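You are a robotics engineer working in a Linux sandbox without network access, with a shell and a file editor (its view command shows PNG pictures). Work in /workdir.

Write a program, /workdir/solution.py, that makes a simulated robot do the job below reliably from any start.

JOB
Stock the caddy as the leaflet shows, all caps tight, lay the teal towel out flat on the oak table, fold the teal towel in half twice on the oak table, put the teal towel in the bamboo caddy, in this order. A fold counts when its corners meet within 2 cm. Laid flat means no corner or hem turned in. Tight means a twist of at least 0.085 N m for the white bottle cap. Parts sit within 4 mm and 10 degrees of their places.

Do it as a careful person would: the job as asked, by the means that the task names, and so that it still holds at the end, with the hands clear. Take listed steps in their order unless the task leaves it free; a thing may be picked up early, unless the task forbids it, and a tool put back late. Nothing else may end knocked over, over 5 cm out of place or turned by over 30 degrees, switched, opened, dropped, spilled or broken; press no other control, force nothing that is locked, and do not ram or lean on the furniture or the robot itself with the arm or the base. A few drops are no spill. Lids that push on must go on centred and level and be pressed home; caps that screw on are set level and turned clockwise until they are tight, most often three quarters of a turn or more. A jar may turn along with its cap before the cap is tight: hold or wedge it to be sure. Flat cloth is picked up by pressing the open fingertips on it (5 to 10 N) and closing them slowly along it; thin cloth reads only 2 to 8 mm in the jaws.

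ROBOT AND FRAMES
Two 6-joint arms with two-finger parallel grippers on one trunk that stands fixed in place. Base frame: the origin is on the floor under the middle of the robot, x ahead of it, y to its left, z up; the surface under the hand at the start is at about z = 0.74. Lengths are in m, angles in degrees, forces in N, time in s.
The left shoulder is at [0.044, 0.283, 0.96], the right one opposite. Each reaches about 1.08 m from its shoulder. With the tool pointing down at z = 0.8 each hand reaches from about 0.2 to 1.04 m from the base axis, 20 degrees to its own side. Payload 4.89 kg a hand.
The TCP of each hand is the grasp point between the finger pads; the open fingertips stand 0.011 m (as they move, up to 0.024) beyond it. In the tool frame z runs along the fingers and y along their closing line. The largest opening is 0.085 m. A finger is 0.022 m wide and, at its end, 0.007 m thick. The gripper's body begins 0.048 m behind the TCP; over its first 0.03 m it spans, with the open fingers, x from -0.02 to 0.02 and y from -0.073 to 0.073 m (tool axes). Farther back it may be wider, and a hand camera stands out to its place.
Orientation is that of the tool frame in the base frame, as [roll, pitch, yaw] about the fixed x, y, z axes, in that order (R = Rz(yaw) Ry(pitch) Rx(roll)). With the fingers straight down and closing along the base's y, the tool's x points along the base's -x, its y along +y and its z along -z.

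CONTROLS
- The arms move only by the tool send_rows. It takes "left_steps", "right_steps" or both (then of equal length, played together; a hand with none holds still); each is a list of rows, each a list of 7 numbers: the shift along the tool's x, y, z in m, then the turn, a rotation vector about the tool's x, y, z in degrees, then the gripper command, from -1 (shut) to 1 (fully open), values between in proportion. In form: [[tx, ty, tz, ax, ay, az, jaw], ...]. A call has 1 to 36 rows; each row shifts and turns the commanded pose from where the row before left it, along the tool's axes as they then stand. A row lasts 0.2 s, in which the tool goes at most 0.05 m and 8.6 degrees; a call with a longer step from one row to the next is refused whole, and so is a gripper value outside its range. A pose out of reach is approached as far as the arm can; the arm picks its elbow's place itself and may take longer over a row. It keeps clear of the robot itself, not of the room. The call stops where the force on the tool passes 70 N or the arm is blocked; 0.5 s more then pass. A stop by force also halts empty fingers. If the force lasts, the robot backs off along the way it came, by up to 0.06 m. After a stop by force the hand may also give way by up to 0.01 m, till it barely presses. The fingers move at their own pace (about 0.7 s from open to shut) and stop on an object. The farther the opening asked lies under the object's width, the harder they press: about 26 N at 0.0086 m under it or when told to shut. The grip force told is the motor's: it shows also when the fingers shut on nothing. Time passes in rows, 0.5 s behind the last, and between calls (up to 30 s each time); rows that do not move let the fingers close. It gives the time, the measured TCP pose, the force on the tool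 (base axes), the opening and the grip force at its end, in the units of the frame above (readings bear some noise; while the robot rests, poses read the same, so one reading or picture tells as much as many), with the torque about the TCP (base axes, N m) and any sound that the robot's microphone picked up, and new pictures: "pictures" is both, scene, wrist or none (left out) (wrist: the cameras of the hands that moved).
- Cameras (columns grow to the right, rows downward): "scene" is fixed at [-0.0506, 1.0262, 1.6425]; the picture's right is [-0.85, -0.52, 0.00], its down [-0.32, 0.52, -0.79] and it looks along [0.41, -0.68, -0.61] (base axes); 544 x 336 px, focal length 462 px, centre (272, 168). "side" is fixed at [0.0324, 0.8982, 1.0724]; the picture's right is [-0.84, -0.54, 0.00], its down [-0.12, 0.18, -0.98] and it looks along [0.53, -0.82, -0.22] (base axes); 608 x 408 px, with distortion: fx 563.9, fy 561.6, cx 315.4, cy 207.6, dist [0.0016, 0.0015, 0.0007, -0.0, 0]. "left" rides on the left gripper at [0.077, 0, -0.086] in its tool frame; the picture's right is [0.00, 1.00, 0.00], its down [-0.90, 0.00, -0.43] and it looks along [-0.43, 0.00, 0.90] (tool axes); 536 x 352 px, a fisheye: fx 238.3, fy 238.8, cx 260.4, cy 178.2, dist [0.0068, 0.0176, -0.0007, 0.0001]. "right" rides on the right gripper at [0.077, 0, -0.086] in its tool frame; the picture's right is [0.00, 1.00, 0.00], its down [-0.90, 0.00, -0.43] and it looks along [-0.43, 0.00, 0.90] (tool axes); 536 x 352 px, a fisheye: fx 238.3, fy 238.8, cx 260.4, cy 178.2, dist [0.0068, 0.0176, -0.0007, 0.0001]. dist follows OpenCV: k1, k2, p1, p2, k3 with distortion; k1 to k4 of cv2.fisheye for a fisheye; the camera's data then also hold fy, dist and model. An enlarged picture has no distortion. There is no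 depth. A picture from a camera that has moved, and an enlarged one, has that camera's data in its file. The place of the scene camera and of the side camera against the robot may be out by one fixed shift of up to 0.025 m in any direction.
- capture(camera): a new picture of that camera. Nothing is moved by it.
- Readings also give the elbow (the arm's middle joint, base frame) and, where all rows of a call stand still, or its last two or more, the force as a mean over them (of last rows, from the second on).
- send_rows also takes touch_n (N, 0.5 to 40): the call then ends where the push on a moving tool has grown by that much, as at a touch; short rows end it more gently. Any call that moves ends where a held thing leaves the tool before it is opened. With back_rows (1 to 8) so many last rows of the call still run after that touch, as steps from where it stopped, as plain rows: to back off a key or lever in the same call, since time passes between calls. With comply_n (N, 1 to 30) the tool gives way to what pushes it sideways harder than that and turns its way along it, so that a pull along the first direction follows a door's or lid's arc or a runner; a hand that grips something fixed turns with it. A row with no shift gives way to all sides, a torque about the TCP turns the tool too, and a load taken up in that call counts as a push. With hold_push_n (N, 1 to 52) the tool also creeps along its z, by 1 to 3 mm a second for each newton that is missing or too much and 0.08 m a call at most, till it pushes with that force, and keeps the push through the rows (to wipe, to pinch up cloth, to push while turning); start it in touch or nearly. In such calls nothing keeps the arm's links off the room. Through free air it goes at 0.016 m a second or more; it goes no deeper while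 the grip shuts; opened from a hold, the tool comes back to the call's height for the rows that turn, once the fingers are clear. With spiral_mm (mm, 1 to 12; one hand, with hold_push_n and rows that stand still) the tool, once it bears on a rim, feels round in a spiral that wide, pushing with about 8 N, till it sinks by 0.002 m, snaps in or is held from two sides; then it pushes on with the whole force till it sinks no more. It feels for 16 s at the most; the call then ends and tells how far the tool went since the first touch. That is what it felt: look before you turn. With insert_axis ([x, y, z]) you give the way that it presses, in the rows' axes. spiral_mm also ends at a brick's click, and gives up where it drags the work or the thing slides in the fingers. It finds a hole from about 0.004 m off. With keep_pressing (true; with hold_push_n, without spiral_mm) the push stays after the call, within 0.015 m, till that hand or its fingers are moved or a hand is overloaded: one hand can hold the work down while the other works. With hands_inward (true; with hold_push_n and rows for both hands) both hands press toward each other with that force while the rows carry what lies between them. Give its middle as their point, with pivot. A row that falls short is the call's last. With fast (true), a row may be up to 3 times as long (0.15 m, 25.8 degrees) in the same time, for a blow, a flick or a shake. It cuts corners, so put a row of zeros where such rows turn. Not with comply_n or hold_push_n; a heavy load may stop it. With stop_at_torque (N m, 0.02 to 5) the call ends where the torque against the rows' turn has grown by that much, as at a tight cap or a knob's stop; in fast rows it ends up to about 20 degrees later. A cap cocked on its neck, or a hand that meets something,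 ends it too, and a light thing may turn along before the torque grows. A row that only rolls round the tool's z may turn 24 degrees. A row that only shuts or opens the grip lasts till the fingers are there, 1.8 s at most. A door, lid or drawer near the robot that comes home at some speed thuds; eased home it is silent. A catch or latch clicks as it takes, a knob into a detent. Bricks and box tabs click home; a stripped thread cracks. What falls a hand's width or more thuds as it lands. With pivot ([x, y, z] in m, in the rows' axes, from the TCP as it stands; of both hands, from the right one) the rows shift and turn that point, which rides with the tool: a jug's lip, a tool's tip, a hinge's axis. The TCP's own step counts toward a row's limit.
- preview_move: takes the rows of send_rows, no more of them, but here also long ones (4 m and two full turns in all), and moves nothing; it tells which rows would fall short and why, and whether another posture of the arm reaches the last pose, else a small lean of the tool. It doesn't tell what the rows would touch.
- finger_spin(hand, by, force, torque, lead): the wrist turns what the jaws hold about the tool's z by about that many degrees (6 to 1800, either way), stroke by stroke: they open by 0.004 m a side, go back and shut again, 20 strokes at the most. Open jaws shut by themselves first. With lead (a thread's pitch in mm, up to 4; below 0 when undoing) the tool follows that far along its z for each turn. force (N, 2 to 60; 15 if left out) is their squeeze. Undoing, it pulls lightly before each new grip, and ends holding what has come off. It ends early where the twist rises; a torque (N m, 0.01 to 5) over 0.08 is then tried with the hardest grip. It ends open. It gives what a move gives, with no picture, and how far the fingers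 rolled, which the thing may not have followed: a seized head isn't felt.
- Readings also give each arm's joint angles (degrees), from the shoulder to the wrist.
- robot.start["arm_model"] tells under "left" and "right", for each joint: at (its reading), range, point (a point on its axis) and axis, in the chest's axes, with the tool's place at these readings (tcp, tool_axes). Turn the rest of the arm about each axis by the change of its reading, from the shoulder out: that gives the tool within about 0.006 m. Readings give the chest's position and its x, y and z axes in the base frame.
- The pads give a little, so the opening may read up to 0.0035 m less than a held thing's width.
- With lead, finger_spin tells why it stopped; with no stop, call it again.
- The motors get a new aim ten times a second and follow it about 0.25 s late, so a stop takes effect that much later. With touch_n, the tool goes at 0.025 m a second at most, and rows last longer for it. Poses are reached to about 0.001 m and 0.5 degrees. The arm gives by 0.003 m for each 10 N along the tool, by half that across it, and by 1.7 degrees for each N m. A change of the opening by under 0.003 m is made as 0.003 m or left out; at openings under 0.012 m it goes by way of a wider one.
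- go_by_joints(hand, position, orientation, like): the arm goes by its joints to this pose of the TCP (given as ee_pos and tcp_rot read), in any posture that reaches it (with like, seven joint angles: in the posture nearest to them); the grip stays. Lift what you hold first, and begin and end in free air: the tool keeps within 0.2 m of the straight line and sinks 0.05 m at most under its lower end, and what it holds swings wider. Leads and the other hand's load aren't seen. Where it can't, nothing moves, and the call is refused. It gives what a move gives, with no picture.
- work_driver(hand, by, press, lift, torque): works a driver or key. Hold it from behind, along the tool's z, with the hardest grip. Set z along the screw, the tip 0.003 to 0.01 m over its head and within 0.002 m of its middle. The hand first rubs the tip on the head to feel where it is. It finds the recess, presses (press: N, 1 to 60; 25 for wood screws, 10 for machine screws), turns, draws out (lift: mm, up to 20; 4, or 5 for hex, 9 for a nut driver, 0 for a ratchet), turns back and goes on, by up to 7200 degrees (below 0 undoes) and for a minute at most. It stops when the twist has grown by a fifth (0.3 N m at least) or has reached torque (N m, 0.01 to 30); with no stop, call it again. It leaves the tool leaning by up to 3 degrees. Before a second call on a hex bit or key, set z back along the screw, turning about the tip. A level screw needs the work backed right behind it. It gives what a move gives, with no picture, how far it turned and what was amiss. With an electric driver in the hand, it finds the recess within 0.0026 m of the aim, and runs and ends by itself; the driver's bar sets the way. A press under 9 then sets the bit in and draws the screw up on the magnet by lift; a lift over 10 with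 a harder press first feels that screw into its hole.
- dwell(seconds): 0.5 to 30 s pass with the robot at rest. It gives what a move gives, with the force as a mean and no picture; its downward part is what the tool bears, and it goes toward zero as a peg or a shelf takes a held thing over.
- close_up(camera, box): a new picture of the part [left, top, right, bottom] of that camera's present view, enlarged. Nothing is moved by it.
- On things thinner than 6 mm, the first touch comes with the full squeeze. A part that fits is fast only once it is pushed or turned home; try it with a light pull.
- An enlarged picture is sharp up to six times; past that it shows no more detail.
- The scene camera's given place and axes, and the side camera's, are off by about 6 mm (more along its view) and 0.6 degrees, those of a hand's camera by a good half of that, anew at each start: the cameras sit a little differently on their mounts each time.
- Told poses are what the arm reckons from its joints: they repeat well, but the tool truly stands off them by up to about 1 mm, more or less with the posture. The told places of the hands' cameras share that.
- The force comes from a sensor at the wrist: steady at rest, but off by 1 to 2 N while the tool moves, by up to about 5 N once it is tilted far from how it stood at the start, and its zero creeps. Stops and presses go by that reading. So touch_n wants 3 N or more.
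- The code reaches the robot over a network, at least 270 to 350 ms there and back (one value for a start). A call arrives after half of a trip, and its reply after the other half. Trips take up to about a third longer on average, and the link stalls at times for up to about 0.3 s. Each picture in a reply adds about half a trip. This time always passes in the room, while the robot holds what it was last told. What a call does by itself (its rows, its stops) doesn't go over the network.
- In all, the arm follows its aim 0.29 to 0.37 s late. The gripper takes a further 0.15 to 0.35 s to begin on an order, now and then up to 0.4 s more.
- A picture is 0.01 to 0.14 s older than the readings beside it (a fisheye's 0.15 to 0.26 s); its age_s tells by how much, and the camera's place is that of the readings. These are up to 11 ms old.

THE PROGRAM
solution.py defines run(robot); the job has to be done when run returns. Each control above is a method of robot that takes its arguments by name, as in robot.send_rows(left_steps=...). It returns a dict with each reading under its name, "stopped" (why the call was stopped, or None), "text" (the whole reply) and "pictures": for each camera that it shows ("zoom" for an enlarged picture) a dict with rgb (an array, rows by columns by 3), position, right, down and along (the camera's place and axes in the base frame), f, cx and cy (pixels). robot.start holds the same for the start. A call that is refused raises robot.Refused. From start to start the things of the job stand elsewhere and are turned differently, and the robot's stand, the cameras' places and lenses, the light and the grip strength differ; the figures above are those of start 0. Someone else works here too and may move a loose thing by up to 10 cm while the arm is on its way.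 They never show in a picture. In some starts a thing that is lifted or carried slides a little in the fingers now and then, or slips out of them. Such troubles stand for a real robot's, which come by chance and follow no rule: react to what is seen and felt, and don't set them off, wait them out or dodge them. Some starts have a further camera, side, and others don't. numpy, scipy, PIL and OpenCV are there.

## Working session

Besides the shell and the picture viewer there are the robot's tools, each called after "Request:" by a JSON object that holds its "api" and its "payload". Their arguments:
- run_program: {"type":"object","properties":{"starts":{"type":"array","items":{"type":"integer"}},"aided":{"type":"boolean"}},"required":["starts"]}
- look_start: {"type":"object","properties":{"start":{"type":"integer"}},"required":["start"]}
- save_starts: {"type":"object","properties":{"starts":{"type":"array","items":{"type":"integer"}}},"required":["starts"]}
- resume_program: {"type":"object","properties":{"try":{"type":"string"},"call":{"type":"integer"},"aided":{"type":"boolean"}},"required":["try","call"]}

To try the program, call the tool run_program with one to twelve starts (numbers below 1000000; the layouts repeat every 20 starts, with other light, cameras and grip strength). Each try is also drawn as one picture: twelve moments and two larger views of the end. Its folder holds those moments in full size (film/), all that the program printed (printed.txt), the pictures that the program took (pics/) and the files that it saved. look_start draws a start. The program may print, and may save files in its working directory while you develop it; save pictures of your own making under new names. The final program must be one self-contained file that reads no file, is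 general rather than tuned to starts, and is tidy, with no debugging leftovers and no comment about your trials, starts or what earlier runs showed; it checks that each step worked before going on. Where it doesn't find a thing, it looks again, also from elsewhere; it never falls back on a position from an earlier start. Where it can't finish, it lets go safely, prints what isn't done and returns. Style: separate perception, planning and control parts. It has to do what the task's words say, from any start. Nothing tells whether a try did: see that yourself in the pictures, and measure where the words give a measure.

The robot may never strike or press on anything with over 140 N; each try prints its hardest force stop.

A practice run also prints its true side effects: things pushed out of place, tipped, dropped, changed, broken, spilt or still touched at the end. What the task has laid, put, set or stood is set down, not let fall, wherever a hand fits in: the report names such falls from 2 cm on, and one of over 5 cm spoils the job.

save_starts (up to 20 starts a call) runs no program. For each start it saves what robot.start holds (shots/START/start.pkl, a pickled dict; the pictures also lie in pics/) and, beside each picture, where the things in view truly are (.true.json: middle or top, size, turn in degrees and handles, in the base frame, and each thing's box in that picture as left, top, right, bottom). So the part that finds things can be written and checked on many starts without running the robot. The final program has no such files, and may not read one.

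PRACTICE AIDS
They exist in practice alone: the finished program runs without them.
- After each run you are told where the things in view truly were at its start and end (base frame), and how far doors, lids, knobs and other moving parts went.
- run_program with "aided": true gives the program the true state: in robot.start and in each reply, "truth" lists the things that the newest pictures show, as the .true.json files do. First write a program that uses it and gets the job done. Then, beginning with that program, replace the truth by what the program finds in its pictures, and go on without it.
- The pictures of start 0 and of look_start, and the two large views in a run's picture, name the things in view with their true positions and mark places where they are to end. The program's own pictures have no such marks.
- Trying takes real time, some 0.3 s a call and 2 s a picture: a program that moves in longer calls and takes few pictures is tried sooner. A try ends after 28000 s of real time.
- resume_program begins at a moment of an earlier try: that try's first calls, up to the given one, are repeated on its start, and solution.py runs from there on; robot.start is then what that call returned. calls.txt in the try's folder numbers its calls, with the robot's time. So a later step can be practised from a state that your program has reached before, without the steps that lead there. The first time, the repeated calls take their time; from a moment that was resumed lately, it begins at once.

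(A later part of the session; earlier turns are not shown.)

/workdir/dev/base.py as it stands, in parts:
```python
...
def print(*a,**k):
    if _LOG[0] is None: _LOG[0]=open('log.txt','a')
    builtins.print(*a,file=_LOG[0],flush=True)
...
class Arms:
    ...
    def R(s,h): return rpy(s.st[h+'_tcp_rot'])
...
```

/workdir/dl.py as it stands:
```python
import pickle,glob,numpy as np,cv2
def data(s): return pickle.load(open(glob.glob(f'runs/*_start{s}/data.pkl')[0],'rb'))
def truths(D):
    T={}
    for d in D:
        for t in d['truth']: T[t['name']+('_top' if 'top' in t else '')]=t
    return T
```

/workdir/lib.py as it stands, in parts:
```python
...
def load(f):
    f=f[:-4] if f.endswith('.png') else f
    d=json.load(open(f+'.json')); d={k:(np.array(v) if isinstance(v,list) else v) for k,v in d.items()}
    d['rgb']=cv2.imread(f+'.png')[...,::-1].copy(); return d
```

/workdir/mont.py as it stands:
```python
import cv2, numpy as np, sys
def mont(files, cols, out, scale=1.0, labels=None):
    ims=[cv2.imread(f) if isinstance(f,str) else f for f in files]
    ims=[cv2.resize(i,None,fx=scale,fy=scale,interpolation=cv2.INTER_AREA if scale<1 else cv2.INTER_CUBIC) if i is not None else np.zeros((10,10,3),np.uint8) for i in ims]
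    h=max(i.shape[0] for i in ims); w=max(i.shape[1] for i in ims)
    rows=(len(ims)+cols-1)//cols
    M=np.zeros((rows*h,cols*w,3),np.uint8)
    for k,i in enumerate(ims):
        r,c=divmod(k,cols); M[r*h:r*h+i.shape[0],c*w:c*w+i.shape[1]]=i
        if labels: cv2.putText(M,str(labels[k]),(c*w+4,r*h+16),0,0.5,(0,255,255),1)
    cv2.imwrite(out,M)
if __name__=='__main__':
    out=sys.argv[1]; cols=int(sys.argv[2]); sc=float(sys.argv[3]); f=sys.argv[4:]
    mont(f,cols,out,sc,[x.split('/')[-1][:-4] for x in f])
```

View /workdir/v/a.png

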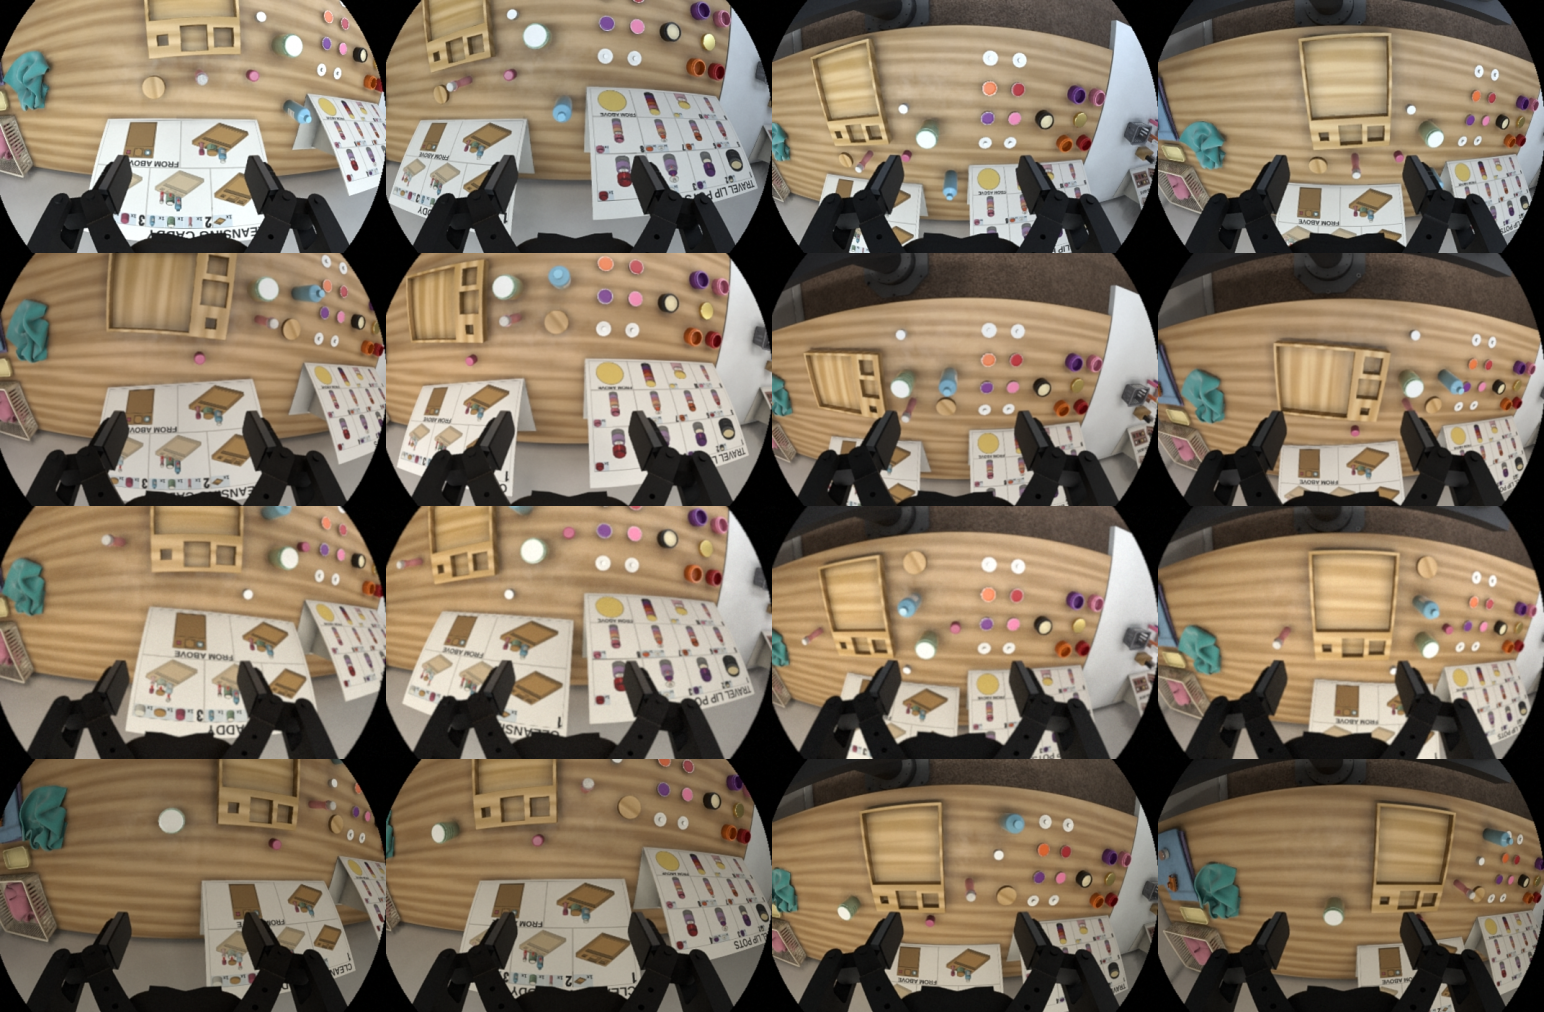

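```bash
mkdir -p /workdir/src; cd /workdir; cat > src/a_head.py <<'E'
"""Stock the caddy, then flatten the teal towel, fold it twice and lay it in the caddy's tray.

The file has five parts: what is known about the things, perception, planning, control, and the
job's steps, which tie the others together. Lengths are in m, angles in degrees, forces in N.
"""
from dataclasses import dataclass

import cv2
import numpy as np
from scipy import ndimage, optimize
from scipy.spatial.transform import Rotation

# ======================================================================================
# The things of the job
# ======================================================================================

TABLE_Z = 0.74
CADDY_TOP_Z = TABLE_Z + 0.032
CADDY_FLOOR_Z = TABLE_Z + 0.010
TOWEL_SIDE = 0.30

# Rectangles (middle, half sizes) in the caddy's frame, whose x runs from the tray to the pockets.
CADDY_BODY = ((0.0, 0.0), (0.145, 0.105))
TRAY = ((-0.040, 0.0), (0.097, 0.097))
POCKETS = {
    "brush": ((0.105, -0.070), (0.0132, 0.0132)),
    "jar": ((0.105, 0.0), (0.0302, 0.0302)),
    "bottle": ((0.105, 0.066), (0.0232, 0.0232)),
}


@dataclass(frozen=True)
class Part:
    """A solid of revolution that stands on its foot."""
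    name: str
    profile: tuple       # (radius, height) from the foot to the top
    colours: tuple       # (colour, height, radius) of discs inside it that show that colour
    grip_height: float   # of the grasp point over the foot
    grip_width: float

    @property
    def height(self):
        return self.profile[-1][1]

    @property
    def radius(self):
        return max(radius for radius, _ in self.profile)


BRUSH = Part("brush", ((0.011, 0.0), (0.011, 0.012), (0.0095, 0.035), (0.013, 0.062), (0.013, 0.068),
                       (0.011, 0.070), (0.011, 0.094)),
             (("white", 0.094, 0.008), ("pink", 0.015, 0.005)), 0.060, 0.025)
JAR = Part("jar", ((0.028, 0.0), (0.028, 0.058), (0.026, 0.058), (0.026, 0.066)),
           (("white", 0.066, 0.020), ("green", 0.012, 0.020)), 0.055, 0.056)
BOTTLE = Part("bottle", ((0.021, 0.0), (0.021, 0.080), (0.010, 0.090), (0.010, 0.102)),
              (("blue", 0.080, 0.017), ("blue", 0.102, 0.007)), 0.068, 0.042)
COVER = Part("cover", ((0.014, 0.0), (0.014, 0.025), (0.012, 0.027)),
             (("pink", 0.027, 0.010), ("pink", 0.008, 0.010)), 0.030, 0.028)
LID = Part("lid", ((0.029, 0.0), (0.029, 0.014)), (("wood", 0.014, 0.024),), 0.0225, 0.058)
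CAP = Part("cap", ((0.0125, 0.0), (0.0125, 0.018)), (("white", 0.018, 0.009),), 0.0265, 0.025)

BODIES = (BRUSH, JAR, BOTTLE)
CLOSURES = (COVER, LID, CAP)


# ======================================================================================
# Geometry
# ======================================================================================

def vec(*items):
    return np.hstack(items).astype(float)


def unit(v):
    return v / (np.linalg.norm(v, axis=-1, keepdims=True) + 1e-12)


def dist(a, b):
    return np.linalg.norm(np.subtract(a, b), axis=-1)


def cross2(a, b):
    return a[..., 0] * b[..., 1] - a[..., 1] * b[..., 0]


def left_of(d):
    return np.stack([-d[..., 1], d[..., 0]], -1)


def heading(degrees):
    return np.stack([np.cos(np.radians(degrees)), np.sin(np.radians(degrees))], -1)


def bearing(d):
    return np.degrees(np.arctan2(d[..., 1], d[..., 0]))


def wrap(degrees, period=360):
    return (degrees + period / 2) % period - period / 2


def at_height(xy, z):
    xy = np.asarray(xy, float)
    return np.concatenate([xy[..., :2], np.full(xy.shape[:-1] + (1,), float(z))], -1)


def turn(axis, degrees):
    return Rotation.from_rotvec(np.multiply(axis, degrees), degrees=True).as_matrix()


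def downward(yaw=0.0, pitch=0.0):
    """Tool axes with the fingers down; at yaw 0 they close along y, with the camera nearest the robot."""
    return turn((0, 0, 1), yaw) @ turn((0, 1, 0), pitch) @ np.diag([-1.0, 1.0, -1.0])


def tip_length(opening):
    """How far the fingertips stand beyond the grasp point."""
    return 0.024 - 0.013 * (opening / 0.085) ** 2.5


class Grid:
    """Square cells over a rectangle of the base frame's x-y plane; rows run along x."""

    def __init__(self, low, high, cell):
        self.low, self.cell = vec(low), cell
        axes = [np.arange(a, b + cell / 2, cell) for a, b in zip(low, high)]
        self.xy = np.stack(np.meshgrid(*axes, indexing="ij"), -1)
        self.shape = self.xy.shape[:2]

    @classmethod
    def around(cls, middle, half, cell):
        return cls(vec(middle[:2]) - half, vec(middle[:2]) + half, cell)

    def read(self, values, xy):
        """The values at these places; outside, those of the nearest cell."""
        index = np.clip(np.rint((xy - self.low) / self.cell).astype(int), 0, np.subtract(self.shape, 1))
        return values[index[..., 0], index[..., 1]]

    def offsets(self, radius):
        """The offsets of a square kernel's cells from its middle."""
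        steps = np.arange(-int(radius / self.cell) - 1, int(radius / self.cell) + 2) * self.cell
        return np.stack(np.meshgrid(steps, steps, indexing="ij"), -1)

    def ring_mean(self, values, inner, outer):
        r = np.linalg.norm(self.offsets(outer), axis=-1)
        kernel = ((r >= inner) & (r <= outer)).astype(np.float32)
        return cv2.filter2D(values.astype(np.float32), -1, kernel / kernel.sum())


@dataclass
class Caddy:
    middle: np.ndarray
    yaw: float

    @property
    def axes(self):
        return np.array([heading(self.yaw), heading(self.yaw + 90)])

    def place(self, local):
        return self.middle + np.asarray(local) @ self.axes

    def pocket(self, part):
        return self.place(POCKETS[part.name][0])

    def gap(self, xy):
        """The distance of these places from the caddy's outside, 0 within it."""
        local = np.abs((xy - self.middle) @ self.axes.T)
        return np.linalg.norm(np.maximum(local - CADDY_BODY[1], 0), axis=-1)


E
cat > src/b_see.py <<'E'
# ======================================================================================
# Perception: pictures
# ======================================================================================

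OAK_TINT = np.array([-0.22, -0.33])   # log(G/R), log(B/G) of the table top in neutral light


def ramp(value, zero, one):
    return np.clip((value - zero) / (one - zero), 0.0, 1.0)


class View:
    """A hand camera's picture. `mount` is that camera's error (shift, turn), shared by its views."""

    def __init__(self, picture, tool_pos, tool_rot, opening, mount, cast=None):
        self.picture, self.mount = picture, mount
        self.tool_pos, self.tool_rot, self.opening = tool_pos, tool_rot, opening
        axes = np.array([picture["right"], picture["down"], picture["along"]], float).T
        self.told_axes = Rotation.from_matrix(axes).as_matrix()
        self.fisheye = picture.get("model") == "fisheye"
        rgb = picture["rgb"].astype(np.float32)
        self.rgb = cv2.GaussianBlur(rgb, (0, 0), 0.6 if self.fisheye else 1.2)
        self.cast = self._colour_cast() if cast is None else cast

    def _colour_cast(self):
        log = np.log(self.rgb[::4, ::4].reshape(-1, 3) + 4)
        tint = np.diff(log[log[:, 1] > 4.0], axis=1) - OAK_TINT
        cast = np.zeros(2)
        for window in (0.16, 0.10, 0.07):
            wood = tint[np.linalg.norm(tint - cast, axis=1) < window]
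            if len(wood) > 200:
                cast = np.median(wood, axis=0)
        return cast

    @property
    def position(self):
        return np.asarray(self.picture["position"], float) + self.told_axes @ self.mount[:3]

    def project(self, points):
        axes = self.told_axes @ Rotation.from_rotvec(self.mount[3:]).as_matrix()
        x, y, z = np.moveaxis((points - self.position) @ axes, -1, 0)
        lens = self.picture
        if self.fisheye:
            r = np.hypot(x, y) + 1e-12
            angle = np.arctan2(r, z)
            scale = angle * np.polyval([*lens["dist"][::-1], 1.0], angle ** 2) / r
        else:
            scale = 1 / np.maximum(z, 1e-6)
        return np.stack([lens["f"] * x * scale + lens["cx"] - 0.5,
                         lens.get("fy", lens["f"]) * y * scale + lens["cy"] - 0.5], -1)

    def pixel_size(self, points):
        """The length that the finest detail of the picture spans at these points."""
        return dist(points, self.position) / self.picture["f"] * (1.0 if self.fisheye else 2.0)

    def sees(self, points):
        """Whether the points are in the picture and not behind the hand's own fingers."""
        pixel = self.project(points)
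        size = np.array(self.rgb.shape[1::-1])
        seen = np.all((pixel > 3) & (pixel < size - 4), axis=-1)
        if self.fisheye:
            seen &= dist(pixel, size / 2) < 0.47 * size[0]
        eye = (self.position - self.tool_pos) @ self.tool_rot
        ray = (points - self.position) @ self.tool_rot
        for side in (0.012, -0.012):
            share = (side - eye[0]) / np.minimum(ray[..., 0], -1e-9)
            outward = np.abs(eye[1] + share * ray[..., 1]) - self.opening / 2
            back = tip_length(self.opening) + 0.003 - (eye[2] + share * ray[..., 2])
            finger = (outward > -0.003) & (back > 0) & (outward < 0.014 + 1.2 * back)
            seen &= ~((share < 1) & (finger | (back > 0.07)))
        return seen

    def sample(self, points):
        pixel = self.project(points).astype(np.float32)
        flat = pixel.reshape(-1, 2)
        flat = np.pad(flat, ((0, -len(flat) % 1024), (0, 0))).reshape(-1, 1024, 2)
        rgb = cv2.remap(self.rgb, flat, None, cv2.INTER_LINEAR, borderMode=cv2.BORDER_REPLICATE)
        return rgb.reshape(-1, 3)[:pixel.size // 2].reshape(pixel.shape[:-1] + (3,))

    def contrast(self, points, normals):
        """The relative colour step across the points, from outside to inside, and their brightness step."""
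        step = normals * self.pixel_size(points)[..., None]
        inner, outer = self.sample(points - step), self.sample(points + step)
        return (inner - outer) / (0.5 * (inner + outer).mean(-1, keepdims=True) + 20)


# ======================================================================================
# Perception: the caddy, and the cameras' mounts
# ======================================================================================

def caddy_edges(spacing):
    """Points on the borders of the caddy's top face, and the directions in which that face ends."""
    points, normals = [], []
    for (middle, half), sense in [(CADDY_BODY, 1), (TRAY, -1)] + [(p, -1) for p in POCKETS.values()]:
        for side in np.array([(1, 0), (0, 1), (-1, 0), (0, -1)], float):
            span = abs(left_of(side) @ half) - 0.004
            for along in np.linspace(-span, span, max(3, int(2 * span / spacing))):
                points.append(middle + side * half + along * left_of(side))
                normals.append(sense * side)
    return np.array(points), np.array(normals)


def search_caddy(views, grid):
    """The caddy's rough pose: where the brightness steps at its height match its edges best."""
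    slope, count = np.zeros(grid.shape + (2,)), np.zeros(grid.shape)
    points = at_height(grid.xy, CADDY_TOP_Z)
    for view in views:
        rgb = view.sample(points)
        tint = np.diff(np.log(rgb + 4), axis=-1) - view.cast - OAK_TINT
        wooden = ndimage.binary_erosion((tint[..., 1] < 0.12) & (np.abs(tint[..., 0]) < 0.25), iterations=2)
        shade = np.log(rgb.mean(-1) + 10)
        steps = np.stack([ndimage.gaussian_filter(shade, 1.2, order=o) for o in ((1, 0), (0, 1))], -1)
        seen = view.sees(points)
        slope += np.clip(steps, -0.06, 0.06) * (seen & wooden)[..., None]
        count += seen
    slope = (slope / np.maximum(count, 1)[..., None]).astype(np.float32)
    edge_points, edge_normals = caddy_edges(0.004)
    reach = int(0.185 / grid.cell)
    best_score, best = -1.0, None
    for yaw in np.arange(-180, 180, 3.0):
        axes = Caddy(np.zeros(2), yaw).axes
        cells = np.rint(edge_points @ axes / grid.cell).astype(int) + reach
        kernel = np.zeros((2 * reach + 1, 2 * reach + 1, 2), np.float32)
        np.add.at(kernel, tuple(cells.T), -edge_normals @ axes)
        score = sum(cv2.filter2D(slope[..., k], -1, kernel[..., k], borderType=cv2.BORDER_CONSTANT)
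                    for k in (0, 1))
        if score.max() > best_score:
            best_score, best = score.max(), Caddy(grid.xy.reshape(-1, 2)[score.argmax()], yaw)
    return best


def measure_caddy_edges(view, caddy, window, standing):
    """Edges found near those of the model: model points, pixels, picture normals and weights."""
    local, outward = caddy_edges(0.004)
    points = at_height(caddy.place(local), CADDY_TOP_Z)
    normals = at_height(outward @ caddy.axes, 0)
    seen = view.sees(points - window * normals) & view.sees(points + window * normals)
    for part, foot in standing:
        seen &= ~hidden_by(part, foot, view.position, points, margin=0.004)
    shifts = np.linspace(-window, window, 41)
    line = points[:, None] + shifts[:, None] * normals[:, None]
    step = view.contrast(line, normals[:, None]).mean(-1)
    peak = step.argmax(1)
    strength = step.max(1)
    good = seen & (peak > 0) & (peak < len(shifts) - 1) & (strength > 0.04)
    crest = np.maximum(step - 0.8 * strength[:, None], 0) * (np.abs(np.arange(41) - peak[:, None]) <= 6)
    found = points + normals * (crest @ shifts / (crest.sum(1) + 1e-9))[:, None]
    pixels = view.project(found)
    across = left_of(unit(view.project(found + 0.001 * np.cross(normals, (0, 0, 1))) - pixels))
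    return local[good], pixels[good], across[good], ramp(strength[good], 0.0, 0.2), seen.sum()


def fit_caddy(views, caddy, standing=(), calibrate=False, windows=(0.006, 0.003, 0.002)):
    """Refines the caddy's pose and, if asked, the camera's mount. Also gives the share of edges that fit."""
    mount = views[0].mount
    prior = np.array([0.004, 0.004, 0.006, 0.007, 0.007, 0.007])

    def apply(values):
        if calibrate:
            mount[:] = values[3:] * prior
        return Caddy(values[:2] / 100, values[2])

    def misfit(values):
        trial = apply(values)
        errors = [weight * np.sum((view.project(at_height(trial.place(local), CADDY_TOP_Z)) - pixels) * across, -1)
                  for view, (local, pixels, across, weight, _) in zip(views, edges)]
        return np.concatenate(errors + [0.5 * values[3:]])

    values = vec(caddy.middle * 100, caddy.yaw, mount / prior if calibrate else [])
    for window in windows:
        edges = [measure_caddy_edges(view, apply(values), window, standing) for view in views]
        if sum(len(found[0]) for found in edges) < 20:
            return caddy, 0.0
        values = optimize.least_squares(misfit, values, loss="soft_l1", f_scale=0.3).x
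    share = np.sum(np.abs(misfit(values)) < 0.6) / sum(found[-1] for found in edges)
    return apply(values), share


def hidden_by(part, foot, eye, points, margin=0.0):
    """Whether the upright part, grown by the margin, stands between the eye and the points."""
    radii, heights = np.array(part.profile).T
    levels = np.linspace(0, part.height, 40)
    share = (foot[2] + levels - eye[2]) / (points[:, 2:] - eye[2])
    crossing = eye[:2] + share[..., None] * (points[:, None, :2] - eye[:2])
    return np.any((share < 0.998) & (dist(crossing, foot[:2]) < np.interp(levels, heights, radii) + margin), axis=1)
E
cat > ev.py <<'E'
import time,sys,pickle
from dl import *
exec(open('src/a_head.py').read()+open('src/b_see.py').read())
np.set_printoptions(precision=2,suppress=True,linewidth=170)
def views(D,hand,tags,mount):
    return [View(d['pic'],d['pos'],d['R'],d['w'],mount) for d in D if d['hand']==hand and d['tag'].split()[0] in tags]
NAMES={'brush':'face brush','jar':'cotton pad jar','bottle':'micellar water bottle','cover':'brush cover','lid':'bamboo jar lid','cap':'white bottle cap'}
E
cat > e1.py <<'E'
from ev import *
out={}
for s in range(20,30):
    D=data(s); T=truths(D); m=np.zeros(6); t=time.time()
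    S=views(D,'left',['survey'],m); C=views(D,'left',['calib'],m)
    c=search_caddy(S,Grid((0.15,-0.3),(0.95,0.7),0.003)); t1=time.time()-t
    tc=T['bamboo caddy']; e=lambda c:vec((c.middle-tc['centre'][:2])*1000,wrap(c.yaw-tc['yaw']-90))
    c1,q1=fit_caddy(S,c,calibrate=True,windows=(0.008,0.005,0.003))
    c2,q2=fit_caddy(S+C,c1,calibrate=True)
    mr=np.zeros(6); Rr=views(D,'right',['calib'],mr); c3,q3=fit_caddy(Rr,c2,calibrate=True,windows=(0.008,0.005,0.003))
    print(s,e(c),e(c1),e(c2),'%.2f %.2f'%(q1,q2),m*1000,'R',e(c3),'%.2f'%q3,mr*1000,'%.1f %.1f'%(t1,time.time()-t))
    out[s]=(m,mr,c2.middle,c2.yaw)
pickle.dump(out,open('mounts.pkl','wb'))
E
python3 e1.py
```

```text
20 [ 4. -1.  0.] [ 1.08 -2.49  0.04] [-1.54 -1.51  0.06] 0.86 0.81 [-1.21 -2.38 -6.33 -0.8   4.95  0.5 ] R [ 0.66 -0.02 -0.14] 0.88 [  4.23  -2.96  -1.   -11.46  -2.47  -2.88] 1.1 1.7
21 [-2.  2. -1.] [-4.74  1.17 -0.16] [-2.21  0.88 -0.18] 0.89 0.80 [-0.77  1.69 -0.73  3.1   0.57 -4.47] R [-0.13  0.15 -0.35] 0.89 [-0.5  -1.11 -0.21  0.26 -6.31 -1.15] 1.0 1.6
22 [5. 2. 0.] [ 8.98 71.08 -0.04] [ 5.37 71.64 -0.06] 0.87 0.66 [69.83  4.13  0.73  3.23 -2.38  3.17] R [ 0.04 72.79 -0.01] 0.30 [ 2.75  0.57 -0.15  0.72 -3.88 -2.04] 1.0 1.6
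23 [3. 0. 0.] [ 1.66 -2.27  0.04] [ 0.33 -1.97  0.06] 0.87 0.82 [ 0.24 -1.97 -0.64 -3.32  0.24 -3.4 ] R [ 0.32 -0.09  0.02] 0.88 [ 3.16 -1.46 -2.69 -2.43 -4.36 -3.02] 1.0 1.6
24 [-1.  0.  0.] [-4.14 -0.44  0.24] [-2.62  0.9   0.15] 0.82 0.81 [ 2.39  0.28  0.36  2.04 -5.21  3.78] R [-1.08  0.06  0.01] 0.85 [-1.9   1.05 -0.79 -1.92  4.42  2.02] 1.1 1.7
25 [-1. -2.  0.] [19.51  1.98 -0.07] [20.39  1.04 -0.09] 0.85 0.61 [-0.81 20.64  2.76 -3.31  8.21  3.11] R [18.06 -0.86  0.33] 0.57 [-1.47 -4.54  1.42 -6.15 -1.9  -0.49] 1.1 1.7
26 [-2. -4.  0.] [-2.31 -4.24 -0.01] [-1.79 -1.47  0.02] 0.89 0.82 [ 2.   -1.35  3.74 -2.69 -1.8  -0.42] R [ 0.98 -1.09  0.13] 0.88 [-0.08 -4.07  4.14 -3.94 -5.06 -2.37] 1.1 1.7
27 [ 4. -2.  0.] [ 0.2  -5.99  0.06] [ 1.32 -0.79  0.05] 0.83 0.75 [ 3.4   0.27 -7.39 -2.71 -0.24 -0.54] R [0.81 0.21 0.  ] 0.91 [  1.16   0.09   1.61   3.04 -11.64  -3.  ] 1.1 1.8
28 [5. 4. 0.] [ 0.8   3.79 -0.02] [0.7  1.64 0.02] 0.88 0.82 [-2.4  -2.67  5.83  3.53 -4.88  5.71] R [-0.74  0.87  0.02] 0.89 [ 1.36 -2.26 -2.63  5.95 -6.75 -3.47] 1.1 1.7
29 [1. 1. 0.] [-3.16 -3.94  0.04] [-0.45 -1.48  0.05] 0.89 0.81 [ 1.87  1.92 -3.54 -0.58 -5.73 -1.43] R [ 0.89  0.28 -0.16] 0.83 [-0.05 -2.9  -3.22  5.09 -8.3  -2.48] 1.1 1.6
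```

```bash
cd /workdir; python3 - <<'E'
import re
s=open('src/b_see.py').read()
s=s.replace("""        return np.concatenate(errors + [0.5 * values[3:]])
""","""        return np.concatenate(errors)
""")
s=s.replace("""        values = optimize.least_squares(misfit, values, loss="soft_l1", f_scale=0.3).x
""","""        values = robust_fit(misfit, values, scale=0.4, pull=vec(0, 0, 0, np.full(len(values) - 3, 1.0)))
""")
s=s.replace("""def caddy_edges(spacing):""",'''def robust_fit(misfit, values, scale, pull):
    """Least squares that discounts errors beyond `scale`; `pull` draws each value toward zero."""
    for _ in range(4):
        error = misfit(values)
        slopes = np.stack([(misfit(values + step) - error) * 100 for step in np.eye(len(values)) / 100], -1)
        weighted = slopes.T / (1 + (error / scale) ** 2)
        stiffness = weighted @ slopes + np.diag(pull + 1e-6)
        values = values - np.linalg.solve(stiffness, weighted @ error + pull * values)
    return values


def caddy_edges(spacing):''')
open('src/b_see.py','w').write(s)
s=open('e1.py').read()
s=s.replace("c2,q2=fit_caddy(S+C,c1,calibrate=True)","c2,q2=fit_caddy(S+C,c1,calibrate=True,windows=(0.008,0.006,0.004,0.003,0.002,0.002))")
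open('e1.py','w').write(s)
E
python3 e1.py; cat > e2.py <<'E'
from ev import *
from mont import mont
M=pickle.load(open('mounts.pkl','rb')); s=int(sys.argv[1]); D=data(s); m,mr,cm,cy=M[s]; c=Caddy(cm,cy)
ims=[]
for v in views(D,'left',['calib'],m):
    im=cv2.resize(v.picture['rgb'][...,::-1],None,fx=3,fy=3,interpolation=cv2.INTER_CUBIC)
    l,px,ac,w,n=measure_caddy_edges(v,c,0.002,())
    mp=v.project(at_height(c.place(l),CADDY_TOP_Z)); r=np.sum((px-mp)*ac,-1)
    for p,a,e in zip(mp,ac,r):
        q=(p+.5)*3-.5; cv2.line(im,tuple(np.rint(q).astype(int)),tuple(np.rint(q+a*e*15).astype(int)),(255,0,0),1); cv2.circle(im,tuple(np.rint(q).astype(int)),1,(0,0,255),-1)
    ims.append(im[:800,330:1330])
mont(ims[:2],2,'v/a.png',0.8)
E
python3 e2.py 20
```

```text
20 [ 4. -1.  0.] [ 2.24 -1.4   0.04] [-1.6  -1.51  0.06] 0.86 0.80 [-1.22 -2.37 -6.23 -0.52  4.95  0.53] R [ 0.66 -0.03 -0.17] 0.88 [ 4.14 -2.4  -0.89 -9.49 -2.3  -2.43] 1.1 1.8
21 [-2.  2. -1.] [-4.63  1.13 -0.16] [-2.34  0.86 -0.18] 0.89 0.80 [-0.83  1.81 -0.72  3.63  0.61 -4.34] R [-0.13  0.16 -0.27] 0.88 [-0.88 -1.08 -0.18  0.41 -4.9  -2.  ] 1.1 1.8
22 [5. 2. 0.] [ 1.78  1.81 -0.01] [-2.31  0.93  0.02] 0.86 0.82 [-0.81 -2.93 -2.46  3.37 -2.32  2.8 ] R [-0.05 -0.85  0.1 ] 0.87 [ 2.67  0.73 -0.43  1.18 -3.36 -2.31] 1.0 1.8
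23 [3. 0. 0.] [ 1.44 -2.16  0.05] [ 0.24 -1.99  0.07] 0.87 0.81 [ 0.23 -1.93 -0.58 -3.01  0.23 -3.52] R [ 0.28 -0.09  0.02] 0.87 [ 2.61 -1.24 -2.65 -1.56 -2.75 -2.09] 1.1 1.8
24 [-1.  0.  0.] [-2.96 -1.24  0.25] [-2.62  0.85  0.15] 0.81 0.80 [ 2.39  0.23  0.38  1.96 -5.22  3.78] R [-1.09  0.04 -0.03] 0.85 [-1.4   1.12 -0.74 -1.62  2.86  1.72] 1.1 1.9
25 [-1. -2.  0.] [-2.54  2.09 -0.06] [-1.62  0.41 -0.03] 0.85 0.77 [-1.31  1.59 -6.37 -0.7   8.01  2.95] R [-0.67 -0.53  0.29] 0.88 [-0.59 -4.46  1.69 -7.09 -3.14 -1.29] 1.1 1.8
26 [-2. -4.  0.] [-2.57 -4.   -0.01] [-1.86 -1.47  0.03] 0.89 0.82 [ 2.03 -1.33  3.79 -2.37 -1.89 -0.55] R [ 1.01 -1.12  0.14] 0.87 [-0.45 -3.93  4.15 -3.35 -4.05 -1.96] 1.1 1.9
27 [ 4. -2.  0.] [ 0.88 -5.96  0.05] [ 1.24 -0.8   0.06] 0.83 0.76 [ 3.32  0.35 -7.33 -2.18 -0.03 -0.6 ] R [0.79 0.19 0.14] 0.90 [ 0.41 -0.05  1.58  2.68 -8.94 -4.41] 1.1 1.8
28 [5. 4. 0.] [ 0.23  3.62 -0.03] [0.65 1.64 0.03] 0.88 0.81 [-2.38 -2.7   5.85  3.56 -4.93  5.57] R [-0.76  0.87  0.03] 0.88 [ 1.02 -2.44 -2.68  5.41 -5.68 -3.1 ] 1.0 1.8
29 [1. 1. 0.] [-2.79 -3.73  0.04] [-0.52 -1.46  0.05] 0.88 0.81 [ 1.89  1.92 -3.52 -0.41 -5.77 -1.37] R [ 0.89  0.27 -0.08] 0.82 [-0.58 -2.92 -3.2   5.06 -6.5  -3.04] 1.1 1.8
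```

View /workdir/v/a.png

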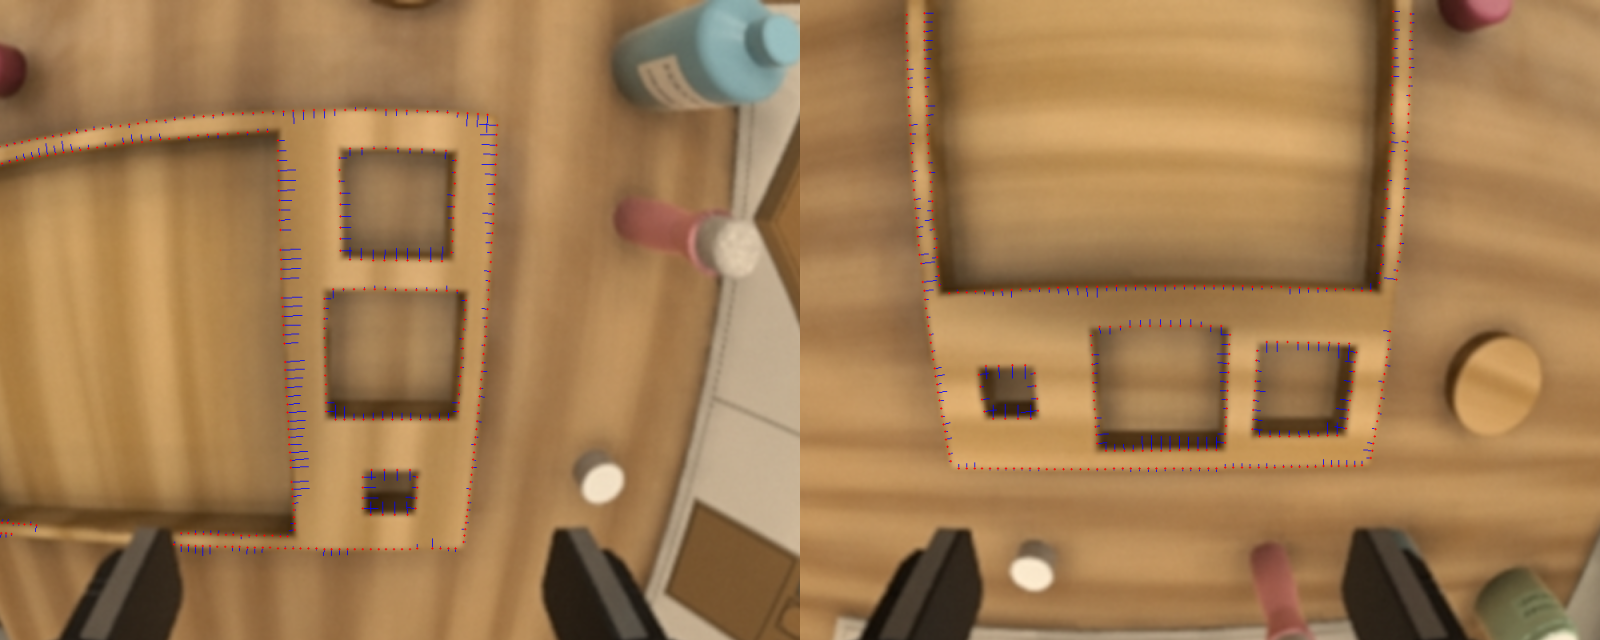

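```bash
cd /workdir; cat > e3.py <<'E'
from ev import *
M=pickle.load(open('mounts.pkl','rb'))
for s in (21,24):
    D=data(s); T=truths(D); m,mr,cm,cy=M[s]; tc=T['bamboo caddy']; e=lambda c:vec((c.middle-tc['centre'][:2])*1000,wrap(c.yaw-tc['yaw']-90))
    for d in D:
        if d['hand']!='left' or d['tag'][:4]=='zoom': continue
        p=d['pic']; R=d['R']; v=View(p,d['pos'],R,d['w'],m); c,q=fit_caddy([v],Caddy(cm,cy))
        print(s,d['tag'][:12],d['pos'],(R.T@(p['position']-d['pos']))*1000,Rotation.from_matrix(R.T@v.told_axes).as_rotvec(degrees=True),p['age_s'],e(c),'%.2f'%q)
E
python3 e3.py; sed -n 1,12p runs/024_start21/log.txt | cut -c1-220
```

```text
21 survey [0.62 0.1  1.08] [ 79.15   0.5  -86.06] [-20.09 -20.08  88.42] 0.22 [-2.66  1.13 -0.27] 0.79
21 survey [0.62 0.42 1.08] [ 78.7   0.5 -86.2] [-20.02 -20.    88.42] 0.201 [-2.14  0.93 -0.2 ] 0.83
21 survey [0.38 0.42 1.08] [ 78.7   0.5 -86.4] [-20.   -20.01  88.43] 0.22 [-2.12  0.92 -0.19] 0.90
21 survey [0.38 0.1  1.08] [ 78.7   0.  -86.5] [-19.87 -20.13  88.38] 0.219 [-2.41  0.32 -0.25] 0.91
21 calib [0.5  0.11 0.92] [ 77.3   -2.2  -86.27] [-19.97 -19.98  88.53] 0.216 [-2.54  0.88 -0.17] 0.79
21 calib [0.5  0.11 0.92] [ 78.75   0.71 -86.36] [-20.04 -20.    88.42] 0.204 [-1.91  1.24 -0.24] 0.82
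21 calib [0.5  0.11 0.92] [ 76.2    2.15 -86.35] [-19.96 -20.05  88.45] 0.226 [-2.42  0.73 -0.25] 0.76
21 hover face b [0.6  0.13 0.92] [ 79.11   0.25 -86.55] [-20.01 -20.    88.42] 0.211 [-2.26  0.62 -0.22] 0.75
21 hover cotton [0.51 0.34 0.92] [ 78.55  -0.19 -86.41] [-20.1  -19.77  88.45] 0.215 [-1.81  0.63 -0.31] 0.76
21 hover micell [0.67 0.39 0.92] [ 78.8    0.41 -86.02] [-20.22 -20.05  88.39] 0.222 [-1.65 -0.41  0.06] 1.00
21 hover brush  [0.59 0.26 0.92] [ 78.55   0.06 -86.76] [-19.9  -20.07  88.36] 0.202 [-1.91  0.15 -0.29] 0.67
21 hover bamboo [0.63 0.01 0.92] [ 78.95   1.15 -86.14] [-19.96 -20.24  88.41] 0.223 [-2.53  1.33 -0.21] 0.73
21 hover white  [0.44 0.27 0.92] [ 78.6   -0.19 -86.55] [-20.04 -19.73  88.43] 0.222 [-1.96  0.91 -0.3 ] 0.78
24 survey [0.62 0.1  1.08] [ 79.15   0.89 -86.56] [-20.02 -20.1   88.4 ] 0.196 [-2.89  1.04  0.13] 0.86
24 survey [0.62 0.42 1.08] [ 79.05   0.04 -86.06] [-20.1  -20.05  88.41] 0.201 [-2.47  0.98  0.25] 0.79
24 survey [0.38 0.42 1.08] [ 78.71   0.6  -86.38] [-20.04 -20.03  88.43] 0.205 [-2.68  0.78  0.27] 0.75
24 survey [0.38 0.1  1.08] [ 78.75   1.09 -86.46] [-19.98 -20.12  88.32] 0.174 [-2.42  0.9   0.22] 0.81
24 calib [0.51 0.15 0.92] [ 77.3   -1.84 -86.15] [-20.04 -19.91  88.42] 0.176 [-2.5   0.77  0.14] 0.84
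24 calib [0.51 0.15 0.92] [ 78.8    0.46 -86.27] [-20.02 -19.99  88.48] 0.176 [-2.81  0.6   0.15] 0.81
24 calib [0.51 0.15 0.92] [ 76.45   1.9  -86.29] [-19.99 -20.1   88.52] 0.183 [-2.6   1.08  0.03] 0.84
24 hover face b [0.57 0.28 0.92] [ 78.75  -0.09 -86.29] [-20.16 -20.01  88.32] 0.204 [-2.4   0.32  0.21] 0.76
24 hover cotton [0.5  0.27 0.92] [ 79.1   -0.25 -86.88] [-19.92 -19.92  88.46] 0.186 [-2.89  0.17  0.23] 0.79
24 hover micell [0.48 0.39 0.92] [ 78.5   -0.02 -86.63] [-20.19 -19.88  88.49] 0.195 [-3.    0.4   0.15] 0.66
24 hover brush  [0.67 0.13 0.92] [ 78.8    0.49 -86.2 ] [-20.09 -19.98  88.4 ] 0.197 [-2.69  0.95  0.26] 0.77
24 hover bamboo [0.59 0.38 0.92] [ 78.8   0.4 -86.5] [-20.05 -20.04  88.38] 0.185 [-2.74  0.63  0.2 ] 0.69
24 hover white  [0.37 0.28 0.92] [ 78.1    0.55 -86.87] [-19.89 -19.95  88.39] 0.199 [-2.15 -0.16  0.22] 0.81
  [2/2] left [0.5448 0.1306 1.0798] [180.0, 0.1, 180.0] F[0.3, 0.5, -0.6] w0.0853 g0.1 right [ 0.5125 -0.2265  1.08  ] [-180.0, 0.0, 180.0] F[0.2, 0.0, -0.4] w0.0853 g0.1 
  [4/4] left [0.62   0.0999 1.0798] [180.0, -0.1, 180.0] F[-0.3, 0.4, -0.5] w0.0853 g0.1 right [ 0.62   -0.4503  1.0805] [179.8, 0.0, 180.0] F[0.2, 0.4, -0.2] w0.0853 g0.0 
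  [8/11] left [0.6202 0.4191 1.0793] [180.0, 0.0, 180.0] F[0.6, 0.4, 0.6] w0.0853 g0.0 right [ 0.6201 -0.2202  1.0789] [-179.7, 0.0, 180.0] F[0.6, -0.2, -0.4] w0.0853 g0.1 
  [12/18] left [0.3803 0.421  1.0803] [180.0, 0.0, 180.0] F[1.0, 0.0, 0.6] w0.0853 g0.1 right [ 0.4003 -0.2196  1.0794] [180.0, -0.1, 180.0] F[0.4, -0.3, 0.2] w0.0853 g0.1 
  [15/24] left [0.3798 0.1002 1.0803] [179.8, 0.0, 180.0] F[0.7, 0.2, -1.0] w0.0853 g0.0 right [ 0.4003 -0.4504  1.0804] [179.9, -0.1, 180.0] F[0.7, 0.8, -0.6] w0.0853 g0.0 
  [20/32] left [0.4967 0.1112 0.9198] [-180.0, 0.2, 90.0] F[0.1, 0.6, 0.4] w0.0853 g0.1 
  [24/37] left [0.4971 0.1129 0.9198] [179.9, -0.1, 179.9] F[0.2, 0.2, -0.1] w0.0853 g0.0 
  [28/43] left [0.4968 0.1119 0.9199] [-179.7, -0.2, -90.0] F[0.5, 0.6, 0.1] w0.0853 g0.0 
  [32/48] left [0.5988 0.1285 0.9194] [179.8, -0.4, -179.6] F[-0.2, 0.1, 0.0] w0.0853 g0.1 
  [34/54] left [0.5091 0.3391 0.9197] [-179.7, 0.3, 179.9] F[0.8, 0.9, -0.4] w0.0853 g0.0 
  [37/59] left [0.6743 0.3936 0.9189] [179.7, -0.2, 179.9] F[0.6, 0.1, 0.5] w0.0853 g0.1 
  [40/65] left [0.5935 0.2612 0.9206] [-180.0, -0.1, 179.9] F[0.9, 1.0, 0.2] w0.0853 g0.1 
```

```bash
cd /workdir; python3 - <<'E'
s=open('src/b_see.py').read()
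old=s[s.index('class View:'):s.index('    def _colour_cast')]
new='''def picture_axes(picture):
    axes = np.array([picture["right"], picture["down"], picture["along"]], float).T
    return Rotation.from_matrix(axes).as_matrix()


class Mount:
    """Where a hand's camera sits: as told, and its error (shift, turn), both in the camera's axes."""

    def __init__(self, picture, tool_pos):
        self.lever = (np.asarray(picture["position"], float) - tool_pos) @ picture_axes(picture)
        self.error = np.zeros(6)


class View:
    """A hand camera's picture, placed by the tool's pose and the camera's mount."""

    def __init__(self, picture, tool_pos, tool_rot, opening, mount, cast=None):
        self.picture, self.mount, self.told_axes = picture, mount, picture_axes(picture)
        self.tool_pos, self.tool_rot, self.opening = tool_pos, tool_rot, opening
        self.fisheye = picture.get("model") == "fisheye"
        rgb = picture["rgb"].astype(np.float32)
        self.rgb = cv2.GaussianBlur(rgb, (0, 0), 0.6 if self.fisheye else 1.2)
        self.cast = self._colour_cast() if cast is None else cast

'''
s=s.replace(old,new)
s=s.replace('''return np.asarray(self.picture["position"], float) + self.told_axes @ self.mount[:3]''','''return self.tool_pos + self.told_axes @ (self.mount.lever + self.mount.error[:3])''')
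s=s.replace("self.mount[3:]","self.mount.error[3:]")
s=s.replace("mount[:] = values[3:] * prior","mount.error = values[3:] * prior").replace("mount / prior if","mount.error / prior if")
old=s[s.index('    def contrast'):s.index('# =====',s.index('    def contrast'))]
new='''    def contrast(self, points, normals):
        """The colour steps against the normals at points (places, trials, 3), as shares of each place's brightness."""
        step = normals * self.pixel_size(points)[..., None]
        inner, outer = self.sample(points - step), self.sample(points + step)
        return (inner - outer) / (0.5 * (inner + outer).mean((1, 2), keepdims=True) + 20)


'''
s=s.replace(old,new)
open('src/b_see.py','w').write(s)
s=open('ev.py').read()
s=s.replace('''def views(D,hand,tags,mount):
    return [View(d['pic'],d['pos'],d['R'],d['w'],mount) for d in D if d['hand']==hand and d['tag'].split()[0] in tags]''','''_data=data
def data(s):
    D=_data(s); nom=vec(0.077,0,-0.0863)
    Rc=np.array([[0,1,0],[-0.9026,0,-0.4305],[-0.4305,0,0.9026]]).T
    for h in('left','right'):
        ds=[d for d in D if d['hand']==h]
        for d in ds: d['R']=picture_axes(d['pic'])@Rc.T
        sh=np.mean([d['pic']['position']-d['R']@nom-d['pos'] for d in ds],0)
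        for d in ds: d['pos']=d['pic']['position']-d['R']@nom-sh
    return D
def mount(D,h):
    d=[d for d in D if d['hand']==h][0]; return Mount(d['pic'],d['pos'])
def views(D,hand,tags,mount):
    return [View(d['pic'],d['pos'],d['R'],d['w'],mount) for d in D if d['hand']==hand and d['tag'].split()[0] in tags]''')
open('ev.py','w').write(s)
s=open('e1.py').read()
s=s.replace("m=np.zeros(6);","m=mount(D,'left');").replace("mr=np.zeros(6);","mr=mount(D,'right');").replace("m*1000","m.error*1000").replace("mr*1000","mr.error*1000").replace("(m,mr,c2","(m.error,mr.error,c2")
open('e1.py','w').write(s)
E
python3 e1.py
```

```text
20 [ 4. -1.  0.] [ 1.8  -1.39  0.04] [-0.81 -0.18  0.05] 0.89 0.83 [ 0.09 -1.5  -5.65  0.35  5.    0.55] R [ 0.33  0.39 -0.13] 0.88 [ 4.78 -2.7  -0.9  -8.97 -3.18 -2.99] 1.0 1.7
21 [-2.  2. -1.] [-4.17  1.01 -0.17] [-0.51  0.55 -0.2 ] 0.90 0.82 [-1.06  3.27  0.23  3.38  0.35 -4.4 ] R [ 0.28  0.87 -0.26] 0.92 [ 0.45 -1.02  0.13  0.23 -6.84 -3.4 ] 1.0 1.7
22 [5. 2. 0.] [ 1.37  1.42 -0.03] [-0.7   0.82 -0.01] 0.87 0.83 [-0.9  -1.46 -1.59  3.8  -2.64  2.88] R [ 0.17 -0.28  0.1 ] 0.89 [ 3.55  0.3  -0.37 -0.11 -4.54 -3.09] 1.0 1.7
23 [3. 0. 0.] [ 1.49 -2.19  0.02] [-0.75  0.05  0.04] 0.87 0.82 [ 2.18 -2.6  -0.82 -2.11  0.25 -3.24] R [-0.53  0.09  0.03] 0.89 [ 3.25 -2.41 -2.93 -2.48 -4.35 -2.97] 1.0 1.6
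24 [-1.  0.  0.] [-3.14 -1.31  0.28] [-0.87  0.5   0.18] 0.85 0.84 [ 1.92  1.71  1.23  2.18 -4.72  3.62] R [-0.73  0.79  0.  ] 0.92 [-1.28  0.8  -0.31 -2.92  4.24  2.35] 1.0 1.7
25 [-1. -2.  0.] [-2.1  1.9 -0.1] [-0.63 -0.85 -0.09] 0.83 0.76 [-2.54  2.45 -5.8  -0.51  7.84  3.11] R [-0.02 -0.39  0.31] 0.89 [ 0.18 -4.17  2.15 -7.22 -5.35 -2.52] 1.0 1.7
26 [-2. -4.  0.] [-2.38 -4.19 -0.02] [-0.5  -0.31  0.01] 0.93 0.84 [ 3.16 -0.04  4.44 -2.04 -1.74 -0.49] R [ 0.65 -0.55  0.17] 0.89 [ 0.99 -4.16  4.04 -2.37 -6.57 -3.66] 1.0 1.6
27 [ 4. -2.  0.] [ 0.13 -5.66  0.04] [-0.32 -0.36  0.05] 0.89 0.80 [ 3.85 -1.05 -7.79 -1.71 -0.29 -0.83] R [ 0.34 -0.15  0.14] 0.89 [  0.53  -0.73   1.46   2.39 -10.55  -5.22] 1.0 1.6
28 [5. 4. 0.] [ 0.12  3.67 -0.03] [-0.11  0.15 -0.  ] 0.91 0.84 [-3.97 -3.18  5.68  4.66 -4.85  5.68] R [-0.35  0.3   0.05] 0.89 [ 0.76 -2.37 -2.44  5.08 -6.94 -3.66] 1.0 1.6
29 [1. 1. 0.] [-2.63 -3.48  0.02] [-0.52  0.61  0.06] 0.90 0.80 [ 3.9   2.01 -3.34 -0.01 -5.68 -1.43] R [ 0.07  0.71 -0.05] 0.87 [ 0.43 -3.77 -3.28  5.75 -8.39 -4.24] 1.0 1.6
```

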